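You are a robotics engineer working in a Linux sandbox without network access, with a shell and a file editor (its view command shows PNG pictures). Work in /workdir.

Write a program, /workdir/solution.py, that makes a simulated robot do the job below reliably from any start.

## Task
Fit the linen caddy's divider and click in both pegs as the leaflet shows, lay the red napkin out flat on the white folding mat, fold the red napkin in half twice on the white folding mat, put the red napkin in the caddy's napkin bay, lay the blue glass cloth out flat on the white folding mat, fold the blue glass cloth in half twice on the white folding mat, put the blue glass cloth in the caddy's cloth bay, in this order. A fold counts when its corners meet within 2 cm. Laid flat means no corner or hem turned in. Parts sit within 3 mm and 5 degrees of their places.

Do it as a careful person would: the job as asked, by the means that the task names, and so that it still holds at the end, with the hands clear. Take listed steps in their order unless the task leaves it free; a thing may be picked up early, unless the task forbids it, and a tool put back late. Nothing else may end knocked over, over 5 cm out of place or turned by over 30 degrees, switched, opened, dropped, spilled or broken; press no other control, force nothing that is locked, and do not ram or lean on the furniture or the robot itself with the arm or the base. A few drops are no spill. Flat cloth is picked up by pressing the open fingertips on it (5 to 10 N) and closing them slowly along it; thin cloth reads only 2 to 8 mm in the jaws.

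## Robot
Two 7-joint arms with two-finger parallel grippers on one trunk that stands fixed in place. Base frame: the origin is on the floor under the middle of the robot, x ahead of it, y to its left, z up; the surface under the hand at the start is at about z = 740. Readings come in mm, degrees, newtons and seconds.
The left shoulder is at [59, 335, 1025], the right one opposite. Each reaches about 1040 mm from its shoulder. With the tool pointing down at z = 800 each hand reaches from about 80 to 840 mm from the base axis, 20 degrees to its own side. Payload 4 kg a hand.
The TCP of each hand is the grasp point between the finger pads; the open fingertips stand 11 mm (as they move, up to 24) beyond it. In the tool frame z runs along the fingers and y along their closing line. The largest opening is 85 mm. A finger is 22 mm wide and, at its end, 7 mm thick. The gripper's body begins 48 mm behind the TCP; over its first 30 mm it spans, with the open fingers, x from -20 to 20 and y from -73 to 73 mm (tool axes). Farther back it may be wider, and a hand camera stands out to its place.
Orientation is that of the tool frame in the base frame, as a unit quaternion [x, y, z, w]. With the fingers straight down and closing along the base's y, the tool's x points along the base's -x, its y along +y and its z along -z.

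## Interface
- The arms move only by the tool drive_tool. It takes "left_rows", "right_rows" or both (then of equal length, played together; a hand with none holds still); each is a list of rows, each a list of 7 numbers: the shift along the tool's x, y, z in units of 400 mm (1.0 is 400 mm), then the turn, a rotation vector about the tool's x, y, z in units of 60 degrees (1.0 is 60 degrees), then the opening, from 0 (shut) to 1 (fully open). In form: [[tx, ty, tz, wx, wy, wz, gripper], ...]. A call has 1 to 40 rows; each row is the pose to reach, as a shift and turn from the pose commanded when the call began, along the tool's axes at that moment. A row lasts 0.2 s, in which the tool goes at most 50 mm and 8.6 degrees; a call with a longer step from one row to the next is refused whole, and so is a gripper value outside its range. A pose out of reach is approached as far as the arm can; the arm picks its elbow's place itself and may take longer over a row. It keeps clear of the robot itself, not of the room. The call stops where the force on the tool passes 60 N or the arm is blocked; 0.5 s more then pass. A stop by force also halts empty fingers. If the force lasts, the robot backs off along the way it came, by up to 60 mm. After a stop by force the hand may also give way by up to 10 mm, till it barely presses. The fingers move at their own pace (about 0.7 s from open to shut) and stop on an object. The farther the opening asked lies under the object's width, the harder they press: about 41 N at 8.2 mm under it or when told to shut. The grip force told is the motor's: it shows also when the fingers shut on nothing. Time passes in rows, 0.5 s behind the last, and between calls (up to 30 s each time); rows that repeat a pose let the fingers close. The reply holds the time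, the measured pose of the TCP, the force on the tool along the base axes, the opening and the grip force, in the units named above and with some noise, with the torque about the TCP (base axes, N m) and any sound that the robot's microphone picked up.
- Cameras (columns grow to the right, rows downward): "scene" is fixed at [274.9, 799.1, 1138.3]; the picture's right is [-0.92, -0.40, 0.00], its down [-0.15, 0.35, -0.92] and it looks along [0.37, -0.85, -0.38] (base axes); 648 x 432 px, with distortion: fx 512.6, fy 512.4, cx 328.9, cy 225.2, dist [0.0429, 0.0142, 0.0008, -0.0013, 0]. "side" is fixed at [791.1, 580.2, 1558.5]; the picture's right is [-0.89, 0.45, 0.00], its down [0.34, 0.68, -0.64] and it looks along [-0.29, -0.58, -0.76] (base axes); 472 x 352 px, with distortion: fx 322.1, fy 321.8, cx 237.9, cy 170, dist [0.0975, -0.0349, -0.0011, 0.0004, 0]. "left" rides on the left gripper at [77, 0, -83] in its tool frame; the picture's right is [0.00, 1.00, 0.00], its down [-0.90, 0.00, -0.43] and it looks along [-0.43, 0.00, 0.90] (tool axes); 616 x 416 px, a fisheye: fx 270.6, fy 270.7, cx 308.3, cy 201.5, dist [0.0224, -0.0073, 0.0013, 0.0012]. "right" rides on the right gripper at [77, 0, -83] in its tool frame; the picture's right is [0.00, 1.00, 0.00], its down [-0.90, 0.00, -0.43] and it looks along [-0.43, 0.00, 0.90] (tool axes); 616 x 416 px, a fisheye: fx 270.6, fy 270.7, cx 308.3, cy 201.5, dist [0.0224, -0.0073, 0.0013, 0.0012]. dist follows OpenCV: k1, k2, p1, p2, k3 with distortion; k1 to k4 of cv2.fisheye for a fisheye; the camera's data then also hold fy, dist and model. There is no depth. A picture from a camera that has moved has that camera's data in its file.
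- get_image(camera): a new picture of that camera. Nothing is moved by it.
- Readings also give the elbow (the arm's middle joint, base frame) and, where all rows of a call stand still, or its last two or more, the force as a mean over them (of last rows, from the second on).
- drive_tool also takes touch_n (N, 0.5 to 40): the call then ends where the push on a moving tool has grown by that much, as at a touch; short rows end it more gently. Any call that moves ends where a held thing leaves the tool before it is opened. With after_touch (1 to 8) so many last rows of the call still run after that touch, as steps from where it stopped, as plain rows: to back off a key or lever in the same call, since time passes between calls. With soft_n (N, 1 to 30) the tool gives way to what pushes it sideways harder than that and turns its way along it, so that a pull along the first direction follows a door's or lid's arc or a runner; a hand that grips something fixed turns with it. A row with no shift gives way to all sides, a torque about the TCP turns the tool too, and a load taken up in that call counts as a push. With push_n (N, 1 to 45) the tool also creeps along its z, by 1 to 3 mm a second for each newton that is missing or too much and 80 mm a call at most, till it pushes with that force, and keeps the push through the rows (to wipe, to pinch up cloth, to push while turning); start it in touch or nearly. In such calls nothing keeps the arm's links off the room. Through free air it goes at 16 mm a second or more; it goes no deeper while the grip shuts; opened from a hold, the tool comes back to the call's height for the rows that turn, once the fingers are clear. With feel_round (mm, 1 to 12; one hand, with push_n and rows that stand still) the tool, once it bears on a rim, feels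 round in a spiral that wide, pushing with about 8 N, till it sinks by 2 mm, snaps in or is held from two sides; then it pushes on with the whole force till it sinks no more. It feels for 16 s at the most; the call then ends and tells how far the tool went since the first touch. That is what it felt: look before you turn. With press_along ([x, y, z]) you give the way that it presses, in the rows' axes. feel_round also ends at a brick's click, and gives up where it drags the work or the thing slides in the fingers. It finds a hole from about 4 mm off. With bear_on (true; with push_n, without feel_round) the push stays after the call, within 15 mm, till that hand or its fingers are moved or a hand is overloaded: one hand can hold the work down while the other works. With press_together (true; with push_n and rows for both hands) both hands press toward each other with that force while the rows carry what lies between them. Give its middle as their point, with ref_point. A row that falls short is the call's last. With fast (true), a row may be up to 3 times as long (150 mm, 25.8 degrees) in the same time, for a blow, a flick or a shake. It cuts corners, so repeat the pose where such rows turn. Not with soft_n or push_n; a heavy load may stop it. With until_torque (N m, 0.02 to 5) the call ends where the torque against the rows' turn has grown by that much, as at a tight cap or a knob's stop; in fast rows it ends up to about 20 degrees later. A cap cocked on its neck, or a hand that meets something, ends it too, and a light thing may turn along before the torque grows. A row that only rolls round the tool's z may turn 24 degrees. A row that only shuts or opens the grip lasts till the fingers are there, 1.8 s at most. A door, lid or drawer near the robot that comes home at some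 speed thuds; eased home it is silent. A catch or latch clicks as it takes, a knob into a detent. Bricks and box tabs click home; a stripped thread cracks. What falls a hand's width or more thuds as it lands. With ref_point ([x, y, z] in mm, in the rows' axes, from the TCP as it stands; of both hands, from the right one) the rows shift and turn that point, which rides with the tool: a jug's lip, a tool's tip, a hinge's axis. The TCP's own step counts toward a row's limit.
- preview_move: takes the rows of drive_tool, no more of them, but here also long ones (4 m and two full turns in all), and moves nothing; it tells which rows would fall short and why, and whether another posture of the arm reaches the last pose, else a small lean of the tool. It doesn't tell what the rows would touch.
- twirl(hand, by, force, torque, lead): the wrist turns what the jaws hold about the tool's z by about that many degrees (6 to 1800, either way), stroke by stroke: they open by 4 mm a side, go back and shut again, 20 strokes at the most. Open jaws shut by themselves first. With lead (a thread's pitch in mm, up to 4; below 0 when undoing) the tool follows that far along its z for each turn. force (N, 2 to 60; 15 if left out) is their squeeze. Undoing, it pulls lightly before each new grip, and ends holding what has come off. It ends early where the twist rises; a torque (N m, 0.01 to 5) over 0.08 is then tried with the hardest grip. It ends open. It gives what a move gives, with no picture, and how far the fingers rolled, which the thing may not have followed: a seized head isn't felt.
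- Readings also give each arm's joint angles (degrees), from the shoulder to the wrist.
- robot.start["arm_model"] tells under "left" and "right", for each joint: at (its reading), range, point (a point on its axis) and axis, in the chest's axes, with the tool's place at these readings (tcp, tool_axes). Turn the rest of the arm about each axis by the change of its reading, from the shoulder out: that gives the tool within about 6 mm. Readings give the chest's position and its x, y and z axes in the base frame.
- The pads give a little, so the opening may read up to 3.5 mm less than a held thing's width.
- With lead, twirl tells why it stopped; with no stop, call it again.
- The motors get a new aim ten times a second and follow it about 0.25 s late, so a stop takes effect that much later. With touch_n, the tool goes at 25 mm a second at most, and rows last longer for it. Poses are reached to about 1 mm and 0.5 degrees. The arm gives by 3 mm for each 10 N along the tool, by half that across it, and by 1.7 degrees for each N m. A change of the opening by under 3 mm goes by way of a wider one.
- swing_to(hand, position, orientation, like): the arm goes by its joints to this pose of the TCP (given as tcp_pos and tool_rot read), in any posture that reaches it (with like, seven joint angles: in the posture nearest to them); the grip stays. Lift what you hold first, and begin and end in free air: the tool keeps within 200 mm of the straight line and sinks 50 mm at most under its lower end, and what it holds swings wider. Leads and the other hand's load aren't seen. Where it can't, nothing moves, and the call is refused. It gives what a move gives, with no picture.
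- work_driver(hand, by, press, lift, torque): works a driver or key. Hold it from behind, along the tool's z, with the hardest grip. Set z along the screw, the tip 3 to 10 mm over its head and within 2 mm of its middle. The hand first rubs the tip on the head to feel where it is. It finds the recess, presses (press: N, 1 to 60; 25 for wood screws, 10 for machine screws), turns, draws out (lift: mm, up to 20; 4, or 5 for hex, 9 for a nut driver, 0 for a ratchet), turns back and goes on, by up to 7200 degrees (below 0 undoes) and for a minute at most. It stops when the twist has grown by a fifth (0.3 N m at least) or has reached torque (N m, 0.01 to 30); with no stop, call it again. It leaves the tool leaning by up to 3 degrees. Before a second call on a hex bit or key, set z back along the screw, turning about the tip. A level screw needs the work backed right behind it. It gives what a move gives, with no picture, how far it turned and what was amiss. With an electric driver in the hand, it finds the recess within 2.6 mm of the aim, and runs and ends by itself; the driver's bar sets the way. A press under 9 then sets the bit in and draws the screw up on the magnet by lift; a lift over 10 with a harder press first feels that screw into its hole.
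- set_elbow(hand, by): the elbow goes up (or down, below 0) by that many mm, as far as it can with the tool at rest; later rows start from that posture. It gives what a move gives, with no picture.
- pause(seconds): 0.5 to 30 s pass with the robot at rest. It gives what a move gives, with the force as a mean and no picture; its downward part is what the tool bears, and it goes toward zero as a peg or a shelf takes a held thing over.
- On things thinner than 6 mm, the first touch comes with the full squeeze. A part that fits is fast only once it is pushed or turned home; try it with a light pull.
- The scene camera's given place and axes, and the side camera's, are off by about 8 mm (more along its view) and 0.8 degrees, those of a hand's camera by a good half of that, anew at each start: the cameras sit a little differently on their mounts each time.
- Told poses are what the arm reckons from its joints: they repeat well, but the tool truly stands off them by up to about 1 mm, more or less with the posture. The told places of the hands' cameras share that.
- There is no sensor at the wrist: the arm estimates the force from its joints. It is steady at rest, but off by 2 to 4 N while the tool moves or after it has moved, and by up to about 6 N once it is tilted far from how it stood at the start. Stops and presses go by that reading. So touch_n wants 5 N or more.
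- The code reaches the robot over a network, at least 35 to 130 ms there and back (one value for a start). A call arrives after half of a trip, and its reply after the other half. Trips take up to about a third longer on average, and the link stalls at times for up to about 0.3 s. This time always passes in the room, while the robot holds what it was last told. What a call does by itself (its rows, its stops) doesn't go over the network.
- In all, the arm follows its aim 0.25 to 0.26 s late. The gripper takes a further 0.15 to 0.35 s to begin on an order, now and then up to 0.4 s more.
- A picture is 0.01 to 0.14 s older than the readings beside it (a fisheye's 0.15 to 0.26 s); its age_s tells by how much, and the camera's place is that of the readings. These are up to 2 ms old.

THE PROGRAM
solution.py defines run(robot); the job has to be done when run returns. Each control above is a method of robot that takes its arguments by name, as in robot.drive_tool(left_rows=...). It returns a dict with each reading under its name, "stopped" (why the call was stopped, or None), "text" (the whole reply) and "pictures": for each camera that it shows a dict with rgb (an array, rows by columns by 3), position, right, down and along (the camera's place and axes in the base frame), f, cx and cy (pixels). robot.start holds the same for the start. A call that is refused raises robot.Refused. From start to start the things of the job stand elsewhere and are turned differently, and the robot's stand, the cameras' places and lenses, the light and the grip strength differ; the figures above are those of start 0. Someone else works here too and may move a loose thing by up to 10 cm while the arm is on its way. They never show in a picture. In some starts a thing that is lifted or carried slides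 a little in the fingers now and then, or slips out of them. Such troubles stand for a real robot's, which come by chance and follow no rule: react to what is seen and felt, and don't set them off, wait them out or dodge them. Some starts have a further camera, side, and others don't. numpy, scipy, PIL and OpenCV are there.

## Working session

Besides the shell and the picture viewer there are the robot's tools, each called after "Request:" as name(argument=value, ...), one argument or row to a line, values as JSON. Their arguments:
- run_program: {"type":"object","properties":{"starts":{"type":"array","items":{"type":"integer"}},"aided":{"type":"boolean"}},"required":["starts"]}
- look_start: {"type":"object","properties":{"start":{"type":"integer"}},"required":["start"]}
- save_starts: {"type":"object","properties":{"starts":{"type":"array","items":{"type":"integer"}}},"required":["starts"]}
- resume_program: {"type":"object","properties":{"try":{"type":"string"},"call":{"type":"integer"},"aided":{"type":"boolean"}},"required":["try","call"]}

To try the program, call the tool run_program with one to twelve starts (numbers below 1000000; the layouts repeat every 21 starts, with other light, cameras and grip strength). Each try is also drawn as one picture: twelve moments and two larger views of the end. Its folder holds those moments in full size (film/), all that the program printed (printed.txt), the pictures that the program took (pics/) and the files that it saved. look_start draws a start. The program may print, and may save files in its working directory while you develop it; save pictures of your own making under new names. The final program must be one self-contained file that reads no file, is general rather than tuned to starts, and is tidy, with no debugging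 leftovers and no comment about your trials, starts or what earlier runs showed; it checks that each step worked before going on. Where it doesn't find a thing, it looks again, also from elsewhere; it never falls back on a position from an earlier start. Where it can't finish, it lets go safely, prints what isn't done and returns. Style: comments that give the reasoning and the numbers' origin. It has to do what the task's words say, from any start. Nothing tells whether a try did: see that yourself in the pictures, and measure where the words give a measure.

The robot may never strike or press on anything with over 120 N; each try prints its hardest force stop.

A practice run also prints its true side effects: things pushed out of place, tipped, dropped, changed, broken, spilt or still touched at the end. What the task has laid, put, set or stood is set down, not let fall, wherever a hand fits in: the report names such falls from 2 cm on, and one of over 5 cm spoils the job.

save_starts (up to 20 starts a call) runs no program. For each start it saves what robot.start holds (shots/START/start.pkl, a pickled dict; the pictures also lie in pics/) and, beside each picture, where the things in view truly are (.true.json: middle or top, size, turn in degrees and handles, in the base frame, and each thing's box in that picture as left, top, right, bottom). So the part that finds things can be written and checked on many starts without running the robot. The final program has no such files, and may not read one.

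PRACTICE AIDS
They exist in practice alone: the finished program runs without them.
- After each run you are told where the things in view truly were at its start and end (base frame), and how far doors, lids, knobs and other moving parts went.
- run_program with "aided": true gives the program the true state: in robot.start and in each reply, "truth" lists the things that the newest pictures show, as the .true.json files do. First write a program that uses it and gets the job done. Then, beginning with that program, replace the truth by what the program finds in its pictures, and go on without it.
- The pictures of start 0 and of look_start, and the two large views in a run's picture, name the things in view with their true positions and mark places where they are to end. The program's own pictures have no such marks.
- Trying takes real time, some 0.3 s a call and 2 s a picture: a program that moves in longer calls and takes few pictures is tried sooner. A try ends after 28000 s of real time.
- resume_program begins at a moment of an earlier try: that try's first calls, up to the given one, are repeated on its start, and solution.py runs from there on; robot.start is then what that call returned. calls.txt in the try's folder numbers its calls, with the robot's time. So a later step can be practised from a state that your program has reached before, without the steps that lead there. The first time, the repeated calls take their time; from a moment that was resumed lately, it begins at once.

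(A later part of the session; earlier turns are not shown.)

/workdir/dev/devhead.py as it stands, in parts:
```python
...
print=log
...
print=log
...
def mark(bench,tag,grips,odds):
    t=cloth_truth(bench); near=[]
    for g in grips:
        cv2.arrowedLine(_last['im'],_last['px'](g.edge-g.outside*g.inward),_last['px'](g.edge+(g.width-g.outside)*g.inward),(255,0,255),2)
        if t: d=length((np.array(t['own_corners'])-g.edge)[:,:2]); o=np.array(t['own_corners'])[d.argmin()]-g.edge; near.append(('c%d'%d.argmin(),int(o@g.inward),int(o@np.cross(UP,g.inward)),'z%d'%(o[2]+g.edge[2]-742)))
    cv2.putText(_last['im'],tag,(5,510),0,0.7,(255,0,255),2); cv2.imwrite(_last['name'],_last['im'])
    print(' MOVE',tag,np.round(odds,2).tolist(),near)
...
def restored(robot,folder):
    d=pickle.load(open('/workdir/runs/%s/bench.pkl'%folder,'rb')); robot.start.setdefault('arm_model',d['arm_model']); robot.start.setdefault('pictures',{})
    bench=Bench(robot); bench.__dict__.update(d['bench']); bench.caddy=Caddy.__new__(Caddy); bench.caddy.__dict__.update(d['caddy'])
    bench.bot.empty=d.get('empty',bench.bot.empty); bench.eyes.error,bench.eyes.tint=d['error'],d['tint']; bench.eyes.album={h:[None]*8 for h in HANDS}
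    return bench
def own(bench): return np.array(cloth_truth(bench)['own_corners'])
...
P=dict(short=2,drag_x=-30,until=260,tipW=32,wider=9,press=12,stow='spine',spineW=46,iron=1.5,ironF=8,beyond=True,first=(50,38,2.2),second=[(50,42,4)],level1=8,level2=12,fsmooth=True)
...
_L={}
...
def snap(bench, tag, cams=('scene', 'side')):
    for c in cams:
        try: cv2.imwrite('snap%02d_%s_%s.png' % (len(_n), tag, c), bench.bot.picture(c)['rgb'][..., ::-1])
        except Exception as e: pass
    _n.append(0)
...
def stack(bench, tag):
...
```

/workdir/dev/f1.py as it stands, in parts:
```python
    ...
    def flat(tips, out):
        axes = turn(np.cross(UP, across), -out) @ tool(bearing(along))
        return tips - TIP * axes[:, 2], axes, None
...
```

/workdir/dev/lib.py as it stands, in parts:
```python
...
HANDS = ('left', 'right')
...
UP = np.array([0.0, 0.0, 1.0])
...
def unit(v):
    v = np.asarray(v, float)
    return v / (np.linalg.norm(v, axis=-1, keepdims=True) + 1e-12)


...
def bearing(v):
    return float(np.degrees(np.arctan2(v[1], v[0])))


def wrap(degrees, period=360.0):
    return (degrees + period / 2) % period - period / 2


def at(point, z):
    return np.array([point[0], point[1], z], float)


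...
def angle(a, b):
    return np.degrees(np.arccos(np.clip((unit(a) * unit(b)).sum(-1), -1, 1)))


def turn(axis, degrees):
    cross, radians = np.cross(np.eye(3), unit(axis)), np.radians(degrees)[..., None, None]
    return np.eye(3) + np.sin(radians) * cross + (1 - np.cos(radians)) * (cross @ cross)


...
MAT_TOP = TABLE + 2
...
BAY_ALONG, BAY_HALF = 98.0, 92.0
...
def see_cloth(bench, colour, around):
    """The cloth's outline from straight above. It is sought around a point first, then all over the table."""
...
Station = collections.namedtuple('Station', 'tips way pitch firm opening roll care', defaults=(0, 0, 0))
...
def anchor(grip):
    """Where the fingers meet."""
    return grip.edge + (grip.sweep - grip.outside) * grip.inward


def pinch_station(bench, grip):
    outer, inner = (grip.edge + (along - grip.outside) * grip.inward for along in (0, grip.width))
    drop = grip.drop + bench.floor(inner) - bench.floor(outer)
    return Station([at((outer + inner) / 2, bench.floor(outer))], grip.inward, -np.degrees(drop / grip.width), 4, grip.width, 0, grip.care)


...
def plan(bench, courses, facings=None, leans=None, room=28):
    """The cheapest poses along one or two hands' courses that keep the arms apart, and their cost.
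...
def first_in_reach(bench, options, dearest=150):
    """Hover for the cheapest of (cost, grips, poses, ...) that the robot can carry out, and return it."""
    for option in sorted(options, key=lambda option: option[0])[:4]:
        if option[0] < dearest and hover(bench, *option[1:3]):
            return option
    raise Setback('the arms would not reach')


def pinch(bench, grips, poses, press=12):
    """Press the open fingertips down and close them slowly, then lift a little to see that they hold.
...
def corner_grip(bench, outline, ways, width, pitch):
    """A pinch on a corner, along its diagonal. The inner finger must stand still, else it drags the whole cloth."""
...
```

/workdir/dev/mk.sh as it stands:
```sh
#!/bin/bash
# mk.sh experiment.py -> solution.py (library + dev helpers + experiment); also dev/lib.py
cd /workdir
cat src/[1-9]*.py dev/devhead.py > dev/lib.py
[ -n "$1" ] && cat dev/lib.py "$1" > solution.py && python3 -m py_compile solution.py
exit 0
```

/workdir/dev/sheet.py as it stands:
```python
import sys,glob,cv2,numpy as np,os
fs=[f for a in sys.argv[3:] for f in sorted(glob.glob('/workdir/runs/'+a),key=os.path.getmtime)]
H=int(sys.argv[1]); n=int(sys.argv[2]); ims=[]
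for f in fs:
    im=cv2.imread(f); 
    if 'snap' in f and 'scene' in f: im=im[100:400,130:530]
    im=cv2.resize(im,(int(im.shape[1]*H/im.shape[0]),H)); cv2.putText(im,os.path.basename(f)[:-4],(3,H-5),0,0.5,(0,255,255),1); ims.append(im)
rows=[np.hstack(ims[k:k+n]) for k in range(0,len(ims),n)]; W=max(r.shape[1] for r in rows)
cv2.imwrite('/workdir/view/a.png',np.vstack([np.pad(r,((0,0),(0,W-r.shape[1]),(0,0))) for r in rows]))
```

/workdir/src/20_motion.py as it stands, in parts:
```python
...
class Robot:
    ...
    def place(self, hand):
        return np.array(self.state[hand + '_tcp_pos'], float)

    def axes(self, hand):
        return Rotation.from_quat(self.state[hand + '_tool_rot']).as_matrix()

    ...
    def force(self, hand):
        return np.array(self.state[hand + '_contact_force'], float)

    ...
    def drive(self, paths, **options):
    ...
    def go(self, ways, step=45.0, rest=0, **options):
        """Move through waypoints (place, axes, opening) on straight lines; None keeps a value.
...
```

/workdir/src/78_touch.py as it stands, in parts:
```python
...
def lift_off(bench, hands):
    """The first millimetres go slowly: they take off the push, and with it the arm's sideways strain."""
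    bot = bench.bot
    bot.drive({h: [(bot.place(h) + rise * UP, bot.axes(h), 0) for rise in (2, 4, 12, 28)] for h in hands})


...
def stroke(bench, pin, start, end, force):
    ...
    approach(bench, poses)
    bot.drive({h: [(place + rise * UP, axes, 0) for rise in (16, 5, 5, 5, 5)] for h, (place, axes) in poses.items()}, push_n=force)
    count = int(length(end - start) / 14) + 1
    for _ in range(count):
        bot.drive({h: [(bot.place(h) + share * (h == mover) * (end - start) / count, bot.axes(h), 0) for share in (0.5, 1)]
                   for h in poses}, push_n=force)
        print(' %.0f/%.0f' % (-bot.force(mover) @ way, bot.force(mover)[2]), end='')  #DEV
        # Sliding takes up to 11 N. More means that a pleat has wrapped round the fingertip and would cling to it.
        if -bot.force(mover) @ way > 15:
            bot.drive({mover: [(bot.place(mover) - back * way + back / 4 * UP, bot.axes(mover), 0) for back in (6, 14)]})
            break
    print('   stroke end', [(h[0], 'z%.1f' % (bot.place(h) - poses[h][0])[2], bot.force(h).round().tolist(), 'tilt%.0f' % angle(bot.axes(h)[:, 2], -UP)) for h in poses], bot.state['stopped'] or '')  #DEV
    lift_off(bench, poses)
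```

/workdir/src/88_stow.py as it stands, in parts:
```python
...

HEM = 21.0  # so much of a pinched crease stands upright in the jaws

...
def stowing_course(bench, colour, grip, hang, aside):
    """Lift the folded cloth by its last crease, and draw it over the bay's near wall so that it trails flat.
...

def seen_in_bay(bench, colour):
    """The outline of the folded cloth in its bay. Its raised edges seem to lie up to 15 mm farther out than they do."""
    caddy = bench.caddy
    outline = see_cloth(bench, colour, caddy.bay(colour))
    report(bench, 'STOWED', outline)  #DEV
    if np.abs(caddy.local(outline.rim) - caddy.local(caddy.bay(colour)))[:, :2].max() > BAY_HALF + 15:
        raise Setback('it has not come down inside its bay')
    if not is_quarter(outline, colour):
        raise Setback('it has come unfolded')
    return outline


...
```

```bash
cd /workdir; grep -n "def stack" -A22 dev/devhead.py
```

```text
208:def stack(bench, tag):
209-    t=cloth_truth(bench)
210-    if not t or 'pairs' not in _L: return
211-    T=np.array(t['own_corners']); Z=(T[:,2]-742).astype(int); out='   %s t%.0f'%(tag,bench.bot.state['time_s'])
212-    if 'stack' not in _L:
213-        for h,(a,b,side) in sorted(_L['pairs'].items()): d=T[a]-T[b]; out+=' %s(ahead %.0f in %.0f z %d/%d)'%(h[0],d@_L['first'],-d@side,Z[a],Z[b])
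214-    else:
215-        S=_L['stack']; ax=np.array([_L['second'],_L['first']])
216-        out+=' SPREAD 3d %.0f L2-4 %s z %s'%(length(T[:,None]-T).max(),((T[S[1:]]-T[S[0]])@ax.T).round().astype(int).tolist(),Z[S].tolist())
217-    print(out)
218-def close_up(bench,point,tag):
219-    if 'truth' not in bench.bot.state: return
220-    h='left' if point[1]>bench.mat[1]+50 else 'right'
221-    try:
222-        bench.alone(h); cam=bench.eyes.view(h,at(point,744),150)
223-    except Setback: return
224-    pickle.dump(dict(cam={k:x for k,x in cam.items() if k not in ('red','blue','white','grey','light')},tint=bench.eyes.tint[h],colour=bench.colour,corners=own(bench),point=point,L=dict(_L)),open('close_%s%d.pkl'%(tag,bench.bot.state['time_s']),'wb'))
225-P.update(first=((32,32),(17,17),4),second=((32,40),(16,30),0),give=8,pitch=20,level1=5,level2=8,prefer=30,aligns=2,closeups=True,press2=12)
226-P.update(first=((32,32),(17,17),(3,3)),second=((32,40),(17,30),(-4,0)),aligns=3,drawF=5,stowW=38,closeups=False)
227-def layers(bench,grips,way):
228-    """note which corners a fold moves"""
229-    t=cloth_truth(bench)
230-    if not t: return
```

```bash
cd /workdir; for d in runs/077*; do if grep -q "stow options" $d/log.txt; then echo "== $d $(grep VARIANT $d/log.txt)"; awk '/TWICE/{f=1} f' $d/log.txt | grep -v "CHECKPOINT\|LOOK\|^   q \|share\|elbow\|TRUTH\|nudge end\|sockets\|caddy seen\| draw \| push " | sed 's/sides \[[^]]*\] //; s/SPREAD //; s/, /,/g; s/^ *//; s/\.0\([],]\)/\1/g' | cut -c1-210 | head -24; fi; done
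```

```text
== runs/077_start3594 VARIANT 24 (50, 7, 5)
TWICE t=417 xy 36 3d 36 L2-4 [[-6,7],[-8,-12],[-19,-27]] z [1,8,18,7] top 27
overs [[0,3]]
stroke options [3,20,3,20,26,35,26,35] right
4/6 5/7 7/8 10/5 9/11 11/8 10/7   stroke end [('r','z-2.3',[-0,-0,10],'tilt35'),('l','z-0.6',[8,-7,7],'tilt4')] 
STROKED t432 3d 17 L2-4 [[-4,11],[9,6],[-5,14]] z [1,7,14,9]
TWICE t=437 xy 16 3d 17 L2-4 [[-4,11],[9,6],[-5,14]] z [1,7,14,9] top 24
overs [[11,10]]
mount left [-0.2 -2.2  7.3  0.  -0.2 -0.3]
stow options [23,76] aside -8
PREVIEW left hand would fall short: row 9,10,11 (row 9: joint 5,7 at its end (1 is at the shoulder); short by 78.0 mm and 0.0 degrees; another posture of the arm reaches the last pose)
MOVE stow [50] [('c2',150,65,'z1')]
pinched [('r','W50','lean-7',3.3)]  r:c2[-61,-101,-37]
hanging t486 3d 50 L2-4 [[6,-20],[10,-30],[-5,-26]] z [49,48,73,92]
down t491 3d 61 L2-4 [[-8,13],[9,-24],[36,-29]] z [3,12,11,3]
free t494 3d 61 L2-4 [[8,-13],[-9,24],[-36,29]] z [3,12,11,3]
SHORT [('right hand out of reach,approached as far as the arm can','row 4 (row 4: joint 5,7 at its end (1 is at the shoulder); short by 19.0 mm and 5.0 degrees)')] {'r': [-34,18,-12,104,-175,-48,-175]}
travel: a pose is out of reach
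mount left [-0.  -2.4  7.5  0.  -0.3 -0.2]
STOWED t=523 xy 61 3d 61 L2-4 [[-13,-8],[24,9],[29,36]] z [3,12,11,3] top 38 in bay [-84. -82.] [86. 87.]
IN BAY askew -1 t523 3d 61 L2-4 [[8,-13],[-9,24],[-36,29]] z [3,12,11,3]
drawn t534 3d 59 L2-4 [[8,-12],[-8,23],[-38,24]] z [3,12,11,4]
STOWED t=538 xy 58 3d 59 L2-4 [[-12,-8],[23,8],[24,38]] z [3,12,11,4] top 38 in bay [-83. -83.] [85. 86.]
ALLDONE
== runs/077_start3616 VARIANT 6 (50, 7, 5)
TWICE t=454 xy 38 3d 42 L2-4 [[-7,3],[-2,-4],[-27,-27]] z [1,6,6,19] top 27
overs [[1,-2]]
stroke options [1,21,1,15,21,32,21,32] right
3/6 5/8 6/7 7/7 13/7 18/4   stroke end [('r','z-3.1',[-4,5,12],'tilt36'),('l','z-1.3',[3,-3,4],'tilt1')] 
STROKED t469 3d 20 L2-4 [[-6,6],[7,5],[-8,10]] z [1,4,1,14]
TWICE t=475 xy 75 3d 75 L2-4 [[-5,1],[24,-41],[30,-65]] z [1,7,1,13] top 40
overs [[-9,-14]]
drawn t488 3d 84 L2-4 [[2,6],[30,-37],[33,-72]] z [1,5,1,14]
TWICE t=493 xy 84 3d 84 L2-4 [[2,6],[30,-37],[33,-72]] z [1,5,1,14] top 38
overs [[-5,-6]]
mount left [-2.7  1.9  1.6  0.2 -0.2 -0.1]
stow options [26,25] aside -10
MOVE stow [50] [('c2',97,105,'z1')]
pinched [('r','W50','lean0',3.2)]  r:c1[35,97,-16]
hanging t531 3d 93 L2-4 [[2,-18],[-35,-17],[-89,-1]] z [58,59,47,51]
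down t535 3d 86 L2-4 [[-4,-45],[-32,-26],[-48,29]] z [7,8,3,15]
free t538 3d 86 L2-4 [[4,45],[33,26],[48,-29]] z [7,8,3,15]
mount left [-2.6  1.8  1.7  0.2 -0.2 -0.1]
STOWED t=553 xy 86 3d 86 L2-4 [[45,-4],[26,-33],[-29,-48]] z [7,8,3,15] top 32 in bay [-88. -74.] [88. 87.]
IN BAY askew -3 t553 3d 86 L2-4 [[1,45],[31,28],[50,-26]] z [7,8,3,15]
drawn t572 3d 75 L2-4 [[3,39],[30,18],[37,-28]] z [5,16,11,14]
STOWED t=578 xy 75 3d 75 L2-4 [[39,-5],[16,-31],[-30,-35]] z [5,16,11,14] top 27 in bay [-90. -67.] [89. 95.]
ALLDONE
== runs/077_start3638 VARIANT 6 (42, 6, 4)
TWICE t=368 xy 31 3d 31 L2-4 [[-10,0],[-5,-2],[-28,-14]] z [5,11,10,8] top 27
overs [[-8,-9]]
stroke options [4,13,4,13,19,29,20,31] right
5/6 6/8 9/8 10/8 14/8 19/9   stroke end [('r','z-1.7',[6,6,8],'tilt36'),('l','z-1.4',[-6,-7,5],'tilt12')] 
STROKED t389 3d 31 L2-4 [[-5,6],[1,18],[-26,16]] z [3,3,1,4]
TWICE t=394 xy 31 3d 31 L2-4 [[-5,6],[1,18],[-27,16]] z [4,4,3,4] top 21
overs [[-3,12]]
nudged [[-9,0]] -> [[0,0,0],[-2,3,1],[-3,2,2],[0,0,0]]
TWICE t=405 xy 28 3d 28 L2-4 [[-5,6],[3,15],[-24,14]] z [4,4,5,5] top 21
overs [[-2,12]]
nudged [[-9,0]] -> [[0,0,0],[-3,2,1],[-3,1,0],[0,0,0]]
TWICE t=415 xy 26 3d 26 L2-4 [[-5,6],[4,12],[-22,11]] z [4,4,5,6] top 21
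overs [[-1,9]]
drawn t425 3d 25 L2-4 [[-4,6],[9,13],[-16,14]] z [3,3,2,5]
TWICE t=428 xy 25 3d 25 L2-4 [[-4,6],[9,13],[-16,14]] z [3,3,2,5] top 21
overs [[4,12]]
mount left [ 0.9 -2.6  2.8 -0.3  0.  -0.3]
stow options [79,204] aside 8
MOVE stow [42] [('c1',115,-82,'z5')]
pinched [('l','W42','lean-19',7.3)]  l:c1[-69,71,-46]
hanging t460 3d 49 L2-4 [[-5,5],[-13,14],[-9,-21]] z [26,31,18,52]
down t466 3d 47 L2-4 [[5,-1],[-11,3],[29,-21]] z [6,7,3,5]
free t469 3d 48 L2-4 [[-5,1],[10,-3],[-31,22]] z [6,7,3,5]
travel: an arm is wound up
== runs/077_start3662 VARIANT 24 (50, 7, 5)
TWICE t=446 xy 45 3d 45 L2-4 [[-7,-3],[-14,-17],[-33,-30]] z [11,8,15,11] top 28
overs [[-2,-2]]
stroke options [3,15,3,15,17,28,17,28] left
2/2 6/6 8/7 9/7 15/7 20/5   stroke end [('l','z-3.2',[-6,-7,12],'tilt36'),('r','z-1.4',[6,4,3],'tilt4')] 
STROKED t461 3d 27 L2-4 [[-6,-3],[-9,-4],[-25,-2]] z [2,2,15,13]
TWICE t=466 xy 25 3d 27 L2-4 [[-6,-3],[-9,-4],[-25,-2]] z [2,2,15,13] top 25
overs [[-2,7]]
drawn t480 3d 25 L2-4 [[-5,-3],[-1,-4],[-21,1]] z [1,2,14,15]
TWICE t=485 xy 21 3d 25 L2-4 [[-5,-3],[-1,-4],[-21,1]] z [1,2,14,15] top 25
overs [[2,11]]
mount left [-3.6  1.6  1.8 -0.4 -0.1  0.2]
stow options [1,9] aside 7
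MOVE stow [50] [('c1',120,-72,'z15')]
pinched [('l','W50','lean0',4.4)]  l:c1[-73,77,-10]
hanging t514 3d 24 L2-4 [[-1,6],[11,3],[10,4]] z [57,62,58,79]
down t518 3d 21 L2-4 [[-2,-8],[6,-7],[-15,-5]] z [3,4,14,17]
free t522 3d 23 L2-4 [[-2,-9],[3,-7],[-18,-6]] z [5,5,16,18]
mount left [-3.6  1.6  1.8 -0.4 -0.   0.2]
STOWED t=531 xy 21 3d 23 L2-4 [[9,2],[7,-3],[6,18]] z [5,5,16,18] top 29 in bay [-78. -66.] [81. 94.]
IN BAY askew -1 t531 3d 23 L2-4 [[-2,-9],[3,-7],[-18,-6]] z [5,5,16,18]
drawn t547 3d 23 L2-4 [[-2,-6],[3,-4],[-17,-7]] z [4,5,16,18]
STOWED t=550 xy 20 3d 23 L2-4 [[6,2],[4,-3],[7,17]] z [4,5,16,18] top 29 in bay [-78. -66.] [80. 94.]
ALLDONE
== runs/077_start3707 VARIANT 6 (42, 6, 4)
TWICE t=440 xy 35 3d 38 L2-4 [[-11,7],[-24,4],[-26,-24]] z [1,11,4,16] top 33
overs [[-1,1]]
stroke options [2,18,3,19,18,28,18,28] left
3/6 4/8 5/7 6/8 9/7 14/6 18/3   stroke end [('l','z-4.0',[-6,-8,12],'tilt37'),('r','z-0.2',[6,4,4],'tilt1')] 
STROKED t458 3d 19 L2-4 [[-7,13],[12,10],[-1,8]] z [1,4,1,10]
TWICE t=463 xy 43 3d 43 L2-4 [[-6,10],[11,9],[8,42]] z [1,8,1,6] top 71
overs [[4,33]]
nudged [[30,0]] -> [[17,-6,0],[6,-1,2],[0,0,0],[26,-6,1]]
TWICE t=480 xy 25 3d 27 L2-4 [[-5,4],[17,-8],[14,16]] z [1,10,1,7] top 61
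overs [[10,10]]
mount left [0.4 1.5 3.3 0.1 0.  0.2]
stow options [0,46] aside 5
MOVE stow [42] [('c1',93,-58,'z10')]
pinched [('l','W42','lean0',3.9)]  l:c2[-56,54,-20]
hanging t507 3d 57 L2-4 [[49,11],[50,20],[48,28]] z [51,68,53,62]
down t511 3d 40 L2-4 [[4,14],[23,18],[29,27]] z [4,15,3,9]
free t514 3d 41 L2-4 [[4,14],[23,17],[30,28]] z [4,16,3,9]
mount left [0.3 1.8 3.5 0.1 0.1 0.2]
STOWED t=528 xy 41 3d 41 L2-4 [[-14,-4],[-17,-23],[-28,-30]] z [4,16,3,9] top 49 in bay [-77. -66.] [85. 94.]
IN BAY askew -6 t528 3d 41 L2-4 [[5,13],[25,14],[33,25]] z [4,16,3,9]
drawn t544 3d 37 L2-4 [[7,8],[28,8],[37,3]] z [3,15,3,7]
STOWED t=548 xy 37 3d 37 L2-4 [[-9,-6],[-11,-27],[-7,-36]] z [3,15,3,7] top 51 in bay [-76. -66.] [86. 94.]
ALLDONE
```

```bash
cd /workdir; awk '/TWICE/{f=1} f' runs/077_start3752/log.txt | cut -c1-200 | head -14; grep -n "def checkpoint" -A22 dev/devhead.py; cat dev/setup_part.py; grep -n CHECKPOINT runs/077_start3594/log.txt | cut -c1-200; awk '$2>430 && $2<445' runs/077_start3594/calls.txt | cut -c1-120 | head; head -3 runs/077_start3594/calls.txt; ls runs/077_start3594
```

```text
TWICE t=335 sides [151, 156, 147, 149] SPREAD xy 43 3d 44 L2-4 [[-12, -3], [-15, -6], [-37, -22]] z [3, 10, 6, 10] top 28
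CHECKPOINT TWICE t 335.2 real 652 cpu 23
   overs [[-0.0, -5.0]]
   stroke options [1, 16, 1, 16, 17, 26, 17, 26] left
 -0/2 0/5 4/7 4/9 7/8 10/6 14/5   stroke end [('l', 'z-3.1', [-4.0, -5.0, 10.0], 'tilt36'), ('r', 'z-0.9', [10.0, 10.0, 5.0], 'tilt2')] 
   STROKED t350 SPREAD 3d 24 L2-4 [[-7, 1], [-5, 3], [-2, 23]] z [2, 7, 8, 10]
travel: stopped in row 7 (right hand): the force on the tool passed its limit at 60 N (the readings are from after the stop); the commanded pose is now the measured one
The red cloth needs doing again: stopped in row 7 (right hand): the force on the tool passed its limit at 60 N (the readings are from after the stop); the commanded pose is now the measured one.
SETBACK too many tries have failed
81:def checkpoint(bench,tag):
82-    api=bench.bot.api; ov=bench.overview; al=bench.eyes.album; st=bench.bot.state
83-    bench.bot.api=None; bench.overview=[]; bench.eyes.album={h:[None]*8 for h in HANDS}; bench.bot.state={k:v for k,v in st.items() if k!='pictures'}
84-    d={k:v for k,v in bench.__dict__.items() if k not in ('bot','eyes','caddy')}
85-    pickle.dump(dict(empty=bench.bot.empty,bench=d,caddy=bench.caddy.__dict__,error=bench.eyes.error,tint=bench.eyes.tint,arm_model=st['arm_model']),open('bench.pkl','wb'))
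86-    bench.bot.api=api; bench.overview=ov; bench.eyes.album=al; bench.bot.state=st
87-    print('CHECKPOINT',tag,'t',st['time_s'],'real %.0f'%(time.time()-_t0),'cpu %.0f'%time.process_time())
88-_t0=time.time()
89-def restored(robot,folder):
90-    d=pickle.load(open('/workdir/runs/%s/bench.pkl'%folder,'rb')); robot.start.setdefault('arm_model',d['arm_model']); robot.start.setdefault('pictures',{})
91-    bench=Bench(robot); bench.__dict__.update(d['bench']); bench.caddy=Caddy.__new__(Caddy); bench.caddy.__dict__.update(d['caddy'])
92-    bench.bot.empty=d.get('empty',bench.bot.empty); bench.eyes.error,bench.eyes.tint=d['error'],d['tint']; bench.eyes.album={h:[None]*8 for h in HANDS}
93-    return bench
94-def own(bench): return np.array(cloth_truth(bench)['own_corners'])
95-def joints(bench,tag=''): print('   q',tag,{h[0]:np.round(bench.bot.state[h+'_joint angles']).astype(int).tolist() for h in HANDS})
96-def in_jaws(bench,hands):
97-    t=cloth_truth(bench); out=''
98-    if t:
99-        for h in hands:
100-            d=(np.array(t['own_corners'])-bench.bot.tips(h))@bench.bot.axes(h); o=np.argsort(length(d))
101-            for k in [o[0]]+[j for j in o[1:] if length(d[j])<45]: out+=' %s:c%d%s'%(h[0],k,(d[k]*[1,1,-1]).round().astype(int).tolist())
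102-    return out
103-def START():
import traceback
def setup(robot):
    bench=Bench(robot); bench.survey(); bot=bench.bot
    allt={x['name']:x for x in list(robot.start['truth'])+list(bench.bot.state['truth'])}
    t=allt.get('parts holder') or allt['caddy divider']; c=np.array(t['centre']); a=heading(t['yaw'])
    if t['name']!='parts holder': c=c-[17,0,0]
    bench.holder=[(c-75*a,c+75*a,35,HOLDER_TOP),(c+[17,0,0]-94*a,c+[17,0,0]+94*a,12,804)]
    for n,x in allt.items():
        if 'peg' in n:
            p=np.array(x['centre'])
            if np.all(np.abs(p-bench.mat)[:2]<205):
                h='left' if p[1]>bench.mat[1] else 'right'; bench.alone(h)
                place,axes=bot.arm[h].easy(at(p,748),0,TIP)
                bot.travel({h:(place+45*UP,axes,60)}); bot.go({h:[(place,axes,60),(place,axes,0)]},rest=3)
                try: bot.travel({h:(*bot.arm[h].easy(np.array([bench.mat[0]-80,bench.mat[1]+480 if h=='left' else -720,790]),0,TIP),None)})
                except Setback: pass
                bot.go({h:[(None,None,60)]},rest=1); bot.move(h,bot.place(h)+80*UP)
            else: MASKS.append(p)
    return bench
74:CHECKPOINT flat t 266.3 real 506 cpu 17
92:CHECKPOINT ONCE t 328.7 real 600 cpu 39
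107:CHECKPOINT ONCE t 362.4 real 660 cpu 40
109:CHECKPOINT once t 362.4 real 660 cpu 40
125:CHECKPOINT TWICE t 417.2 real 745 cpu 49
133:CHECKPOINT TWICE t 436.8 real 782 cpu 50
155:CHECKPOINT STOWED t 523.2 real 889 cpu 57
165:CHECKPOINT STOWED t 538.0 real 921 cpu 58
186 430.8 s drive_tool
187 432.1 s drive_tool
188 436.8 s drive_tool
189 436.9 s get_image
190 441.1 s drive_tool
191 444.4 s drive_tool
192 444.5 s get_image
1 9.3 s swing_to
2 18.1 s swing_to
3 20.5 s drive_tool
behind391.jpg
bench.pkl
calls.txt
draw3361.jpg
draw3374.jpg
draw3387.jpg
draw3400.jpg
draw3413.jpg
draw3500.jpg
draw3513.jpg
draw3526.jpg
draw3539.jpg
draw3551.jpg
draw5276.jpg
draw5289.jpg
draw5302.jpg
draw5315.jpg
draw5328.jpg
film
film.png
log.txt
look01.jpg
look01.pkl
look02.jpg
look02.pkl
look03.jpg
look03.pkl
look04.jpg
look04.pkl
look05.jpg
look05.pkl
look06.jpg
look06.pkl
look07.jpg
look07.pkl
look08.jpg
look08.pkl
look09.jpg
look09.pkl
look10.jpg
look10.pkl
look11.jpg
look11.pkl
look12.jpg
look12.pkl
look13.jpg
look13.pkl
look14.jpg
look14.pkl
look15.jpg
look15.pkl
pics
printed.txt
solution.py
```

```bash
cd /workdir; cat src/50_bench.py src/70_outline.py; grep -n "IN BAY" -A12 runs/077_start3594/log.txt | cut -c1-170
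```

```text
# ---------------------------------------------------------------- the workplace

class Bench:
    """The robot, its cameras and what is known of the table."""

    def __init__(self, robot):
        self.bot = Robot(robot)
        self.eyes = Eyes(self.bot)
        self.mat = None  # the middle of its top
        self.mat_axes = None
        self.caddy = None
        self.pegged = []  # the colours of the pegs that are in
        self.holder = []  # as obstacles
        self.overview = []

    def survey(self):
        """Look over the table from three sides with each hand: it shows the things and calibrates the cameras."""
        bot, eyes = self.bot, self.eyes
        posts = {'left': np.array([480.0, 200, 1010]), 'right': np.array([480.0, -230, 1010])}
        for hand in HANDS:
            # The arms may start wound up; a swing brings each into the elbow-up posture.
            if not bot.swing(hand, posts[hand], tool(0, 15)):
                bot.travel({hand: (posts[hand], tool(0, 15), None)})
        bot.go({h: [(None, None, 0)] for h in HANDS}, rest=3)
        bot.empty = {h: bot.opening(h) for h in HANDS}
        print('empty', bot.empty)  #DEV
        for yaw, lean in ((80, 40), (-80, 40), (0, 15)):
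            bot.go({h: [(posts[h], tool(yaw, lean), bot.FULL)] for h in HANDS}, rest=2)
            for hand in HANDS:
                eyes.album[hand].append(eyes.noted(hand, bot.picture(hand)))
        for hand in HANDS:
            eyes.learn_mount(hand, posts[hand])
        taken = eyes.album['left'][-3:] + eyes.album['right'][-3:]
        mat = find_mat([eyes.corrected(cam) for cam in taken[1:4] + taken[5:]])
        if mat is None:
            raise Setback('the mat is not to be seen')
        self.mat, self.mat_axes = mat[:3], turn(UP, mat[3])
        for hand in HANDS:
            eyes.learn_tint(hand, self.mat)
        self.overview = [eyes.corrected(cam) for cam in taken]
        self.caddy = find_caddy(self.overview, self.mat + [0, 200, 0], 450)
        if self.caddy is None:
            self.search_caddy()

    def alone(self, hand):
        """Park the other hand."""
        other = HANDS[hand == 'left']
        if np.linalg.norm(self.bot.place(other) - self.bot.parked(other)[0]) > 20:
            self.bot.travel({other: self.bot.parked(other)})

    def search_caddy(self, hand='left'):
        self.alone(hand)
        for along, aside in ((0, 380), (200, 380), (-120, 380), (0, 200)):
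            target = self.mat + [along, aside, 0]
            found = find_caddy([self.eyes.view(hand, target, 330)], target, 350, self.pegged)
            if found:
                self.caddy = found
                return
        raise Setback("the caddy's sockets are not to be seen")

    def measure_caddy(self, hand='left'):
        """Look straight down on the sockets. Returns the picture."""
        self.alone(hand)
        for _ in range(2):
            target = (self.caddy.socket('red') + self.caddy.socket('blue')) / 2
            cam = self.eyes.view(hand, target, 220, yaws=bearing(self.caddy.x) + np.array([90, -90]), learn=not self.bot.holding(hand))
            found = find_caddy([cam], target, 250, self.pegged)
            if found:
                self.caddy = found
                caddy_probe(self)  #DEV
                return cam
            self.search_caddy(hand)
        raise Setback("the caddy's sockets are not to be seen")

    def obstacles(self):
        return self.caddy.obstacles() + self.holder

    def obstacles_near(self, point):
        """Those that a hand at work on this point can meet.

        But for the middle of its bays the caddy counts as solid, since fingers astride a wall would pinch it."""
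        bays = self.caddy.bay('red'), self.caddy.bay('blue')
        inside = any(np.abs(self.caddy.local(point) - self.caddy.local(bay))[:2].max() < BAY_HALF - 20 for bay in bays)
        solid = [(*bays, 97, CADDY_RIM)] * (not inside)
        return [each for each in self.obstacles() + solid if beside(point, *each[:3]) < 140]

    def on_mat(self, x, y, z=MAT_TOP):
        return at(self.mat + self.mat_axes @ [x, y, 0], z)

    def floor(self, point):
        """The height of what a thing at this place lies on."""
        if np.all(np.abs(self.caddy.local(point)[:2]) < [194, 97]):
            return CADDY_FLOOR
        return MAT_TOP if np.all(np.abs((point - self.mat) @ self.mat_axes)[:2] < MAT_HALF) else TABLE


# ---------------------------------------------------------------- seeing cloth

CLOTH_SIDES = {'red': np.array([290.0, 290.0]), 'blue': np.array([263.0, 303.0])}  # as they lie when laid out
TAUT_SIDES = {'red': np.array([297.0, 297.0]), 'blue': np.array([275.0, 310.0])}  # and when drawn straight

Vertex = collections.namedtuple('Vertex', 'index point inward angle')


class Outline:
    """A cloth's outline from above: points 2 mm apart, counter-clockwise."""

    def __init__(self, rim, whole):
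        self.whole = whole
        flat = rim[:, :2].astype(np.float32)
        if cv2.contourArea(flat, oriented=True) < 0:
            rim = rim[::-1]
        run = np.r_[0, np.cumsum(length(np.diff(rim, axis=0, append=rim[:1])))]
        self.rim = np.stack([np.interp(np.arange(0, run[-1], 2), run[:-1], values, period=run[-1]) for values in rim.T], -1)
        self.area = cv2.contourArea(flat)
        box = cv2.boxPoints(cv2.minAreaRect(flat))
        self.box = np.insert(box if cv2.contourArea(box, oriented=True) > 0 else box[::-1], 2, rim[0, 2], axis=1).astype(float)
        self.middle = self.box.mean(0)

    def vertices(self):
        """The convex bends of the outline, judged over 24 mm each way."""
        before, after = (np.roll(self.rim, shift, 0) - self.rim for shift in (12, -12))
        angles = np.where(np.cross(after, before)[:, 2] > 0, angle(before, after), 180)
        return [Vertex(k, self.rim[k], unit(unit(before[k]) + unit(after[k])), angles[k])
                for k in np.flatnonzero((angles == ndimage.minimum_filter1d(angles, 21, mode='wrap')) & (angles < 150))]

    def stretch(self, first, last):
        return np.roll(self.rim, -first, 0)[:(last - first) % len(self.rim) + 1]

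    def waviness(self, first, last):
        """How far the outline between two of its points strays from the straight line."""
        part = self.stretch(first, last)
        return length(np.cross(part - part[0], unit(part[-1] - part[0]))).max()

    def corners(self):
        """The four corners of a flat cloth, and how far short of each it ends.

        A corner is where its two hems would meet. Hems bow by 10 mm, so each is followed only near
        the corner, yet beyond the 25 mm that a pinched tip spoils."""
        def meeting(one, other):
            lines = []
            for part in (one, other):
                dx, dy, x, y = cv2.fitLine(part[:, :2].astype(np.float32), cv2.DIST_HUBER, 2, 0.01, 0.01).ravel()
                lines.append((dy, -dx, dx * y - dy * x))
            meet = np.cross(*lines)
            return at(meet / (meet[2] + 1e-9), self.box[0, 2])

        found = []
        for corner in self.box:
            rim = np.roll(self.rim, -int(length(self.rim - corner).argmin()), 0)
            point = meeting(rim[14:48], rim[-48:-14])
            found.append(point if length(point - corner) < 45 and angle(rim[40] - rim[14], rim[-40] - rim[-14]) < 115 else corner)
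        return np.array(found), np.array([length(self.rim - corner).min() for corner in found])

    def nearest(self, point):
        return int(length(self.rim - point).argmin())


def outline_in(cam, colour, centre, allowed, z=MAT_TOP + 2):
    """The largest patch of a colour where `allowed` holds, or None if it is too small for a cloth."""
    view = TopView(cam, centre, 330, z)
    patch = ((np.nan_to_num(shown(cam, colour, view.grid)) > 0.5) & allowed(view.grid)).astype(np.uint8)
    # The glass cloth's white stripes are 6 mm wide.
    patch = cv2.morphologyEx(patch, cv2.MORPH_CLOSE, cv2.getStructuringElement(cv2.MORPH_ELLIPSE, (13, 13)))
    patch = cv2.morphologyEx(patch, cv2.MORPH_OPEN, np.ones((3, 3)))
    rim = max(cv2.findContours(patch, cv2.RETR_EXTERNAL, cv2.CHAIN_APPROX_NONE)[0], key=cv2.contourArea, default=None)
    if rim is None or cv2.contourArea(rim) < 4000:
        return None
    columns, rows = rim[:, 0].T
    whole = ndimage.binary_erosion(view.seen, iterations=4)[rows, columns].all()
    return Outline(ndimage.gaussian_filter1d(view.points(rim[:, 0]), 1.5, axis=0, mode='wrap'), whole)


def see_cloth(bench, colour, around):
    """The cloth's outline from straight above. It is sought around a point first, then all over the table."""
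    bot = bench.bot

    def on_table(points):
        # The floor tiles, which are red too, show beyond the table's edge, 25 mm before the mat.
        x, y, _ = np.moveaxis((points - bench.mat) @ bench.mat_axes, -1, 0)
        for p in MASKS: x = np.where(length((points - p)[..., :2]) < 22, 999, x)  #DEV
        return (x > -MAT_HALF[0] - 22) & (x < 330) & (bench.caddy.local(points)[..., 1] < 95)

    for target in [around] + [bench.on_mat(x, y) for x, y in ((0, -350), (0, 0), (30, 290), (50, -620))]:
        for height in (420, 470, 500):
            hand = 'right' if target[1] < 130 else 'left'
            other = HANDS[hand == 'left']
            bot.travel({hand: bot.viewing(hand, target, height), other: bot.parked(other)}, rest=2)
            cam = bench.eyes.look(hand)
            outline = outline_in(cam, colour, target, on_table)
            sketch(bench, colour, cam, outline, target)  #DEV
            if outline is None:
                break
            if outline.whole and length((outline.middle - target)[:2]) < 130:
                return outline
            target = outline.middle
        else:
            return outline
    raise Setback('the %s cloth is not to be seen' % colour)
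156:   IN BAY askew -1 t523 SPREAD 3d 61 L2-4 [[8, -13], [-9, 24], [-36, 29]] z [3, 12, 11, 3]
157-   push l0 [-4. -3.] shrunk [0.  4.8] t529 SPREAD 3d 61 L2-4 [[8, -12], [-14, 19], [-39, 26]] z [3, 12, 15, 7]
158-   push l0 [-6. -9.] shrunk [-0.5  0.5] t530 SPREAD 3d 60 L2-4 [[8, -13], [-14, 20], [-42, 20]] z [3, 12, 13, 7]
159-   draw l0 [-6. -8.] z0.4 grown [0.5 1. ] [0.5 1. ] t532 SPREAD 3d 59 L2-4 [[8, -13], [-14, 20], [-41, 20]] z [3, 12, 13, 7]
160-   draw l0 [-2. -6.] z0.5 grown [ 8.  20.5] [ 7.5 18. ] t533 SPREAD 3d 60 L2-4 [[8, -12], [-9, 23], [-40, 23]] z [3, 12, 11, 5]
161-   drawn t534 SPREAD 3d 59 L2-4 [[8, -12], [-8, 23], [-38, 24]] z [3, 12, 11, 4]
162-LOOK 15 blue area 0.29 box [167.9 168.9] whole True
163-  TRUTH  t=538 [[217, 226, 11], [218, 256, 4], [194, 218, 3], [182, 210, 12]] open 0.28 top 38 d [30, 44, 17, 38, 25, 58]
164-STOWED t=538 sides [119, 160, 182, 174] SPREAD xy 58 3d 59 L2-4 [[-12, -8], [23, 8], [24, 38]] z [3, 12, 11, 4] top 38 in bay [-83. -83.] [85. 86.]
165-CHECKPOINT STOWED t 538.0 real 921 cpu 58
166-ALLDONE
```

```bash
cd /workdir; tail -12 runs/077_start3752/calls.txt; ls runs/077_start3752/film; cat runs/077_start3752/printed.txt | tail -5 | cut -c1-300; grep -n "VARIANT" runs/077_start3752/log.txt; python3 dev/sheet.py 400 3 '077*3752/film/1[0-3]*' '077*3752/look1[0-9].jpg' 2>&1 | tail -2
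```

```text
157 341.6 s drive_tool
158 342.5 s drive_tool
159 343.5 s drive_tool
160 344.5 s drive_tool
161 345.4 s drive_tool
162 346.4 s drive_tool
163 347.4 s drive_tool
164 348.3 s drive_tool
165 349.7 s drive_tool
166 351.6 s drive_tool
167 353.7 s drive_tool
168 357.7 s drive_tool
00_0s.png
01_23s.png
02_56s.png
03_73s.png
04_92s.png
05_113s.png
06_148s.png
07_177s.png
08_212s.png
09_253s.png
10_312s.png
11_358s.png
6:VARIANT 24 (50, 7, 5)
```

View /workdir/view/a.png

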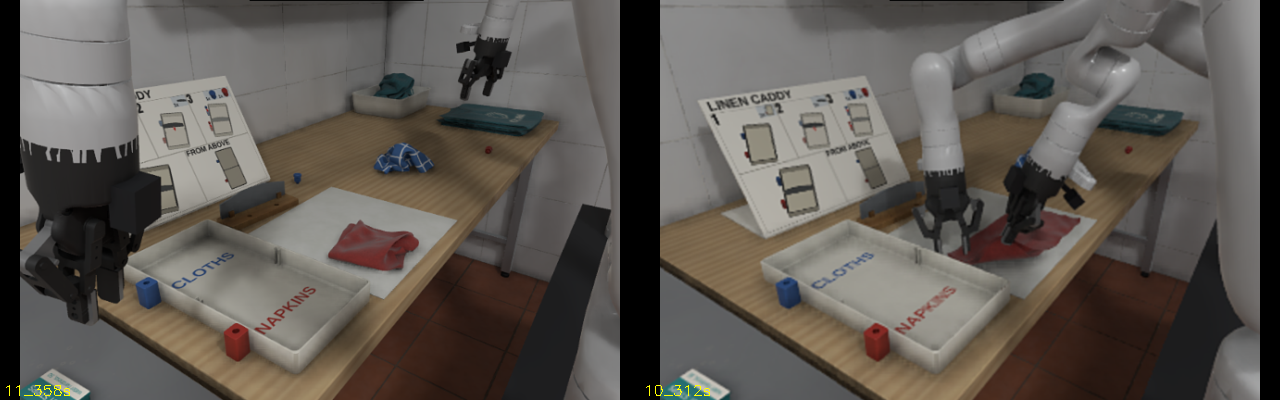

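```bash
cd /workdir; cp -r src src_v17; cp src/88_stow.py dev/stow_crease2.py
python3 - <<'E'
import re
s=open('src/78_touch.py').read()
s=s.replace("""        if -bot.force(mover) @ way > 15:
""","""        if -bot.force(mover) @ way > 13:
""")
s=s.replace("""bot.state['stopped'] or '')  #DEV
    lift_off(bench, poses)
""","""bot.state['stopped'] or '')  #DEV
    # The cloth is held until the stroking fingers have opened and left it. Then the hands part, to have room for turning.
    bot.drive({mover: [(bot.place(mover) + rise * UP + ahead * way, bot.axes(mover), 8)
                       for rise, ahead in ((2, 0), (4, 0), (10, 0), (20, 0), (30, 5), (40, 25), (50, 55), (60, 70))]})
    bot.drive({holder: [(bot.place(holder) + rise * UP - back * way, bot.axes(holder), 8)
                        for rise, back in ((2, 0), (4, 0), (12, 0), (28, 0), (60, 10), (90, 40), (110, 70))]})
""")
open('src/78_touch.py','w').write(s)
s=open('src/88_stow.py').read()
i=s.index('HEM = 21.0'); j=s.index('def seen_in_bay')
new='''def stowing_course(bench, colour, grip, hang, way):
    """Lift the folded cloth by its closed corner, and draw it along `way`, a diagonal of the bay, so that it trails flat.

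    `hang` is its length below the fingertips. All four open corners hang on one line, so they stay together."""
    start, bay = at(anchor(grip), MAT_TOP), bench.caddy.bay(colour)
    # Stations are told along the pinch's inward way, which points back from the way that the cloth goes.
    swing, entry = wrap(bearing(-way) - bearing(grip.inward)), -np.sqrt(2) * BAY_HALF
    above = bay + (entry - 45) * way + (hang + 50) * UP
    lifted = start + 70 * grip.inward + (hang + 50) * UP
    course = [pinch_station(bench, grip), Station([start + 12 * grip.inward + 70 * UP], grip.inward, -20, 0.29)]
    course += [Station([lifted + share * (above - lifted)], turn(UP, share * swing) @ grip.inward, -15, 0.29) for share in (0, 0.33, 0.67, 1)]
    # The trailing edges have to come 20 mm clear of the walls that they slide over.
    end = entry + P['margin'] + hang
    return course + [Station([bay + along * way + rise * UP], -way, -pitch, 0.6, opening) for along, rise, pitch, opening in (
        (entry - 25, hang + 12, 15, 0), (entry + 60, hang - 10, 15, 0), (end - 50, 90, 15, 0), (end, 40, 8, 0), (end, 13, 8, 16))]


def stow(bench, colour, outline, ways):
    """Put the folded cloth in its bay. Returns the ways of its open corner there."""
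    bot, caddy = bench.bot, bench.caddy
    grip = corner_grip(bench, outline, (-ways[0], -ways[1]), *P['cornergrip'])._replace(care=0.1)
    hang, options = ((outline.rim - anchor(grip)) @ grip.inward).max(), []
    inner = caddy.x * np.sign((caddy.bay('red') + caddy.bay('blue') - 2 * caddy.bay(colour)) @ caddy.x)
    for hand, across, along in itertools.product(HANDS, (1, -1), (1, -1)):
        way = unit(across * caddy.y + along * inner)
        cost, poses = plan(bench, {hand: stowing_course(bench, colour, grip, hang, way)})
        # Drawn in over the divider, the cloth might brush what lies in the other bay.
        options.append((cost + 0.05 * angle(way, -grip.inward) + 15 * (along < 0), {hand: grip}, poses, way))
    print('  stow options', [round(o[0]) for o in options], 'hang %.0f' % hang)  #DEV
    _, grips, poses, way = first_in_reach(bench, options)
    mark(bench, 'stow', [grip], [grip.sweep])  #DEV
    hand, = grips
    pinch(bench, grips, poses, 8)
    bot.go({hand: poses[hand][1:6]}, step=28, rest=4)
    stack(bench, 'hanging'); stow_snap(bench, 'hang')  #DEV
    bot.go({hand: poses[hand][6:]}, step=20, rest=2)
    swing = turn(UP, bearing(-way) - bearing(grip.inward)); _L['second'], _L['first'] = (swing @ each for each in ways)  #DEV
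    stack(bench, 'down'); stow_snap(bench, 'down')  #DEV
    bot.drive({hand: [(bot.place(hand) - back * bot.axes(hand)[:, 2], bot.axes(hand), 16) for back in (0, 0.3, 0, 0.3, 4, 12, 24, 40, 70)]})
    return tuple(turn(UP, bearing(-way) - bearing(grip.inward)) @ each for each in ways)


'''
open('src/88_stow.py','w').write(s[:i]+new+s[j:])
E
cat >> dev/devhead.py <<'E'
P.update(stop=22, margin=28, cornergrip=(46, 5), stowsnap=False)
def stow_snap(bench, tag):
    if P['stowsnap']: snap(bench, tag, ('scene',))
E
grep -n "def snap" -A8 dev/devhead.py; grep -n "def report" -A22 dev/devhead.py
cat > dev/e78.py <<'E'
def run(robot):
    bench = restored(robot, '077_start3594'); colour = bench.colour = 'blue'; P['stowsnap'] = True
    outline = see_cloth(bench, colour, bench.mat)
    T = own(bench); d = T.mean(0) - outline.middle; x, y = bench.mat_axes.T[:2]
    ways = (np.sign(d @ y) * y, np.sign(d @ x) * x)
    _L.update(pairs={}, second=ways[0], first=ways[1], stack=list(min(itertools.permutations(range(4)), key=lambda p: np.abs(T[list(p), 2] - 742.5 - [1, 7, 14, 9]).sum())))
    stack(bench, 'start')
    try:
        ways = stow(bench, colour, outline, ways); stack(bench, 'free'); seen_in_bay(bench, colour); snap(bench, 'end', ('scene',))
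    except Exception: print(traceback.format_exc())
E
cat dev/setup_part.py dev/e78.py > dev/_e.py; dev/mk.sh dev/_e.py; cat dev/f15.py | head -40
```

```text
170:def snap(bench, tag, cams=('scene', 'side')):
171-    for c in cams:
172-        try: cv2.imwrite('snap%02d_%s_%s.png' % (len(_n), tag, c), bench.bot.picture(c)['rgb'][..., ::-1])
173-        except Exception as e: pass
174-    _n.append(0)
175-def own_or_none(bench): return own(bench) if cloth_truth(bench) else None
176-def moved(bench, before, shifts):
177-    if before is not None: print('   nudged', [s[:2].round().astype(int).tolist() for s in shifts], '->', (own(bench) - before).round().astype(int).tolist())
178-def felt(bench, asked, heights):
130:def report(bench,tag,outline):
131-    t=cloth_truth(bench); c,g=outline.corners(); out='%s t=%.0f sides %s'%(tag,bench.bot.state['time_s'],length(c-np.roll(c,1,0)).round().astype(int).tolist())
132-    if t:
133-        T=np.array(t['own_corners']); D=length((T[:,None]-T)[...,:2]); Z=(T[:,2]-742).astype(int).tolist()
134-        if tag=='ONCE':
135-            pr=min(([(0,1),(3,2)],[(0,3),(1,2)]),key=lambda pr:sum(D[p] for p in pr)); out+=' ERR %s'%[(p,(T[p[1]]-T[p[0]]).round().astype(int).tolist()) for p in pr]
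136-        else: out+=' SPREAD xy %.0f 3d %.0f %s'%(D.max(),length(T[:,None]-T).max(),(T-T.mean(0))[:,:2].round().astype(int).tolist())
137-        out+=' z %s top %d'%(Z,t['top_z']-742)
138-    if tag=='STOWED': L=bench.caddy.local(outline.rim)-bench.caddy.local(bench.caddy.bay(bench.colour)); out+=' in bay %s %s'%(L.min(0)[:2].round(),L.max(0)[:2].round())
139-    print(out); checkpoint(bench,tag)
140-P.update(short=2,first=(20,40,2.2),second=[(20,41,3.6),(22,42,3.6)],level1=5,level2=9,stow='hem',stowW=42,stowalong=22,stowdrop=4.5)
141-_L={}
142-def layers(bench,grips,way):
143-    """note which corners a fold moves"""
144-    t=cloth_truth(bench)
145-    if not t: return
146-    c=own(bench); order=np.argsort(c@way)
147-    if t['lies_open']>0.7:
148-        _L.clear(); _L['first']=way; _L['pairs']={}
149-        for h,g in grips.items():
150-            top=min(order[:2],key=lambda k:length(c[k]-g.edge)); side=np.cross(UP,way); side=side*np.sign(side@(c[top]-c.mean(0)))
151-            _L['pairs'][h]=(top,max(order[2:],key=lambda k:c[k]@side),side)
152-    elif 'pairs' in _L:
--
154:def report(bench,tag,outline):
155-    t=cloth_truth(bench); c,g=outline.corners(); out='%s t=%.0f sides %s'%(tag,bench.bot.state['time_s'],length(c-np.roll(c,1,0)).round().astype(int).tolist())
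156-    if t and 'pairs' in _L:
157-        T=np.array(t['own_corners']); D=length((T[:,None]-T)[...,:2]); Z=(T[:,2]-742).astype(int)
158-        if tag=='ONCE':
159-            for h,(a,b,side) in sorted(_L['pairs'].items()): d=T[a]-T[b]; out+=' %s(ahead %.0f in %.0f z %d/%d)'%(h[0],d@_L['first'],-d@side,Z[a],Z[b])
160-        elif 'stack' in _L:
161-            S=_L['stack']; out+=' SPREAD xy %.0f 3d %.0f'%(D.max(),length(T[:,None]-T).max())
162-            ax=np.array([_L['second'],_L['first']]) if tag=='TWICE' else np.eye(3)[:2]
163-            out+=' L2-4 %s z %s'%(((T[S[1:]]-T[S[0]])@ax.T).round().astype(int).tolist(),Z[S].tolist())
164-        out+=' top %d'%(t['top_z']-742)
165-    if tag=='STOWED': L=bench.caddy.local(outline.rim)-bench.caddy.local(bench.caddy.bay(bench.colour)); out+=' in bay %s %s'%(L.min(0)[:2].round(),L.max(0)[:2].round())
166-    print(out); checkpoint(bench,tag)
167-def cs(bench, tag):
168-    if not cloth_truth(bench): return
169-    T = own(bench) - at(bench.mat, 742); print(' ', tag, 't%.0f' % bench.bot.state['time_s'], T.round().astype(int).tolist(), 'top', int(cloth_truth(bench)['top_z'] - 742), 'd', spreads(T), 'open', cloth_truth(bench)['lies_open'])
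170-def snap(bench, tag, cams=('scene', 'side')):
171-    for c in cams:
172-        try: cv2.imwrite('snap%02d_%s_%s.png' % (len(_n), tag, c), bench.bot.picture(c)['rgb'][..., ::-1])
173-        except Exception as e: pass
174-    _n.append(0)
175-def own_or_none(bench): return own(bench) if cloth_truth(bench) else None
176-def moved(bench, before, shifts):
from fake import *
import time
for s in map(int,sys.argv[1:]):
    b,api=fake(s); print('start',s,b.mat); x,y=np.eye(3)[:2]
    o=rect(b,-149,7,-160,-4); ways=(-y,-x); home(b); t=time.time()
    try: tauten(b,o,ways); print(' mat',api.worst,time.time()-t)
    except Setback as e: print(e)
    b.eyes.look=lambda h: dict(rgb=np.zeros((4,4,3),np.uint8))
    lib.edges_at=lambda *a: np.zeros((2,79))
    for col in ('red','blue'):
        for sx in (1,-1):
            c=b.caddy.bay(col)-b.mat; o=rect(b,c[0]-75,c[0]+75,c[1]-78,c[1]+72); home(b); lib.see_cloth=lambda *a:o; lib.report=lambda *a:0
            try: lib.settle(b,col,(-y,sx*x)); print(' bay',col,api.worst)
            except Setback as e: print(e,api.worst)
    try: lib.mark=lambda *a:0; lib.drag_by_an_edge(b,o,None,[])
    except Setback as e: print('drag',e,api.worst)
```

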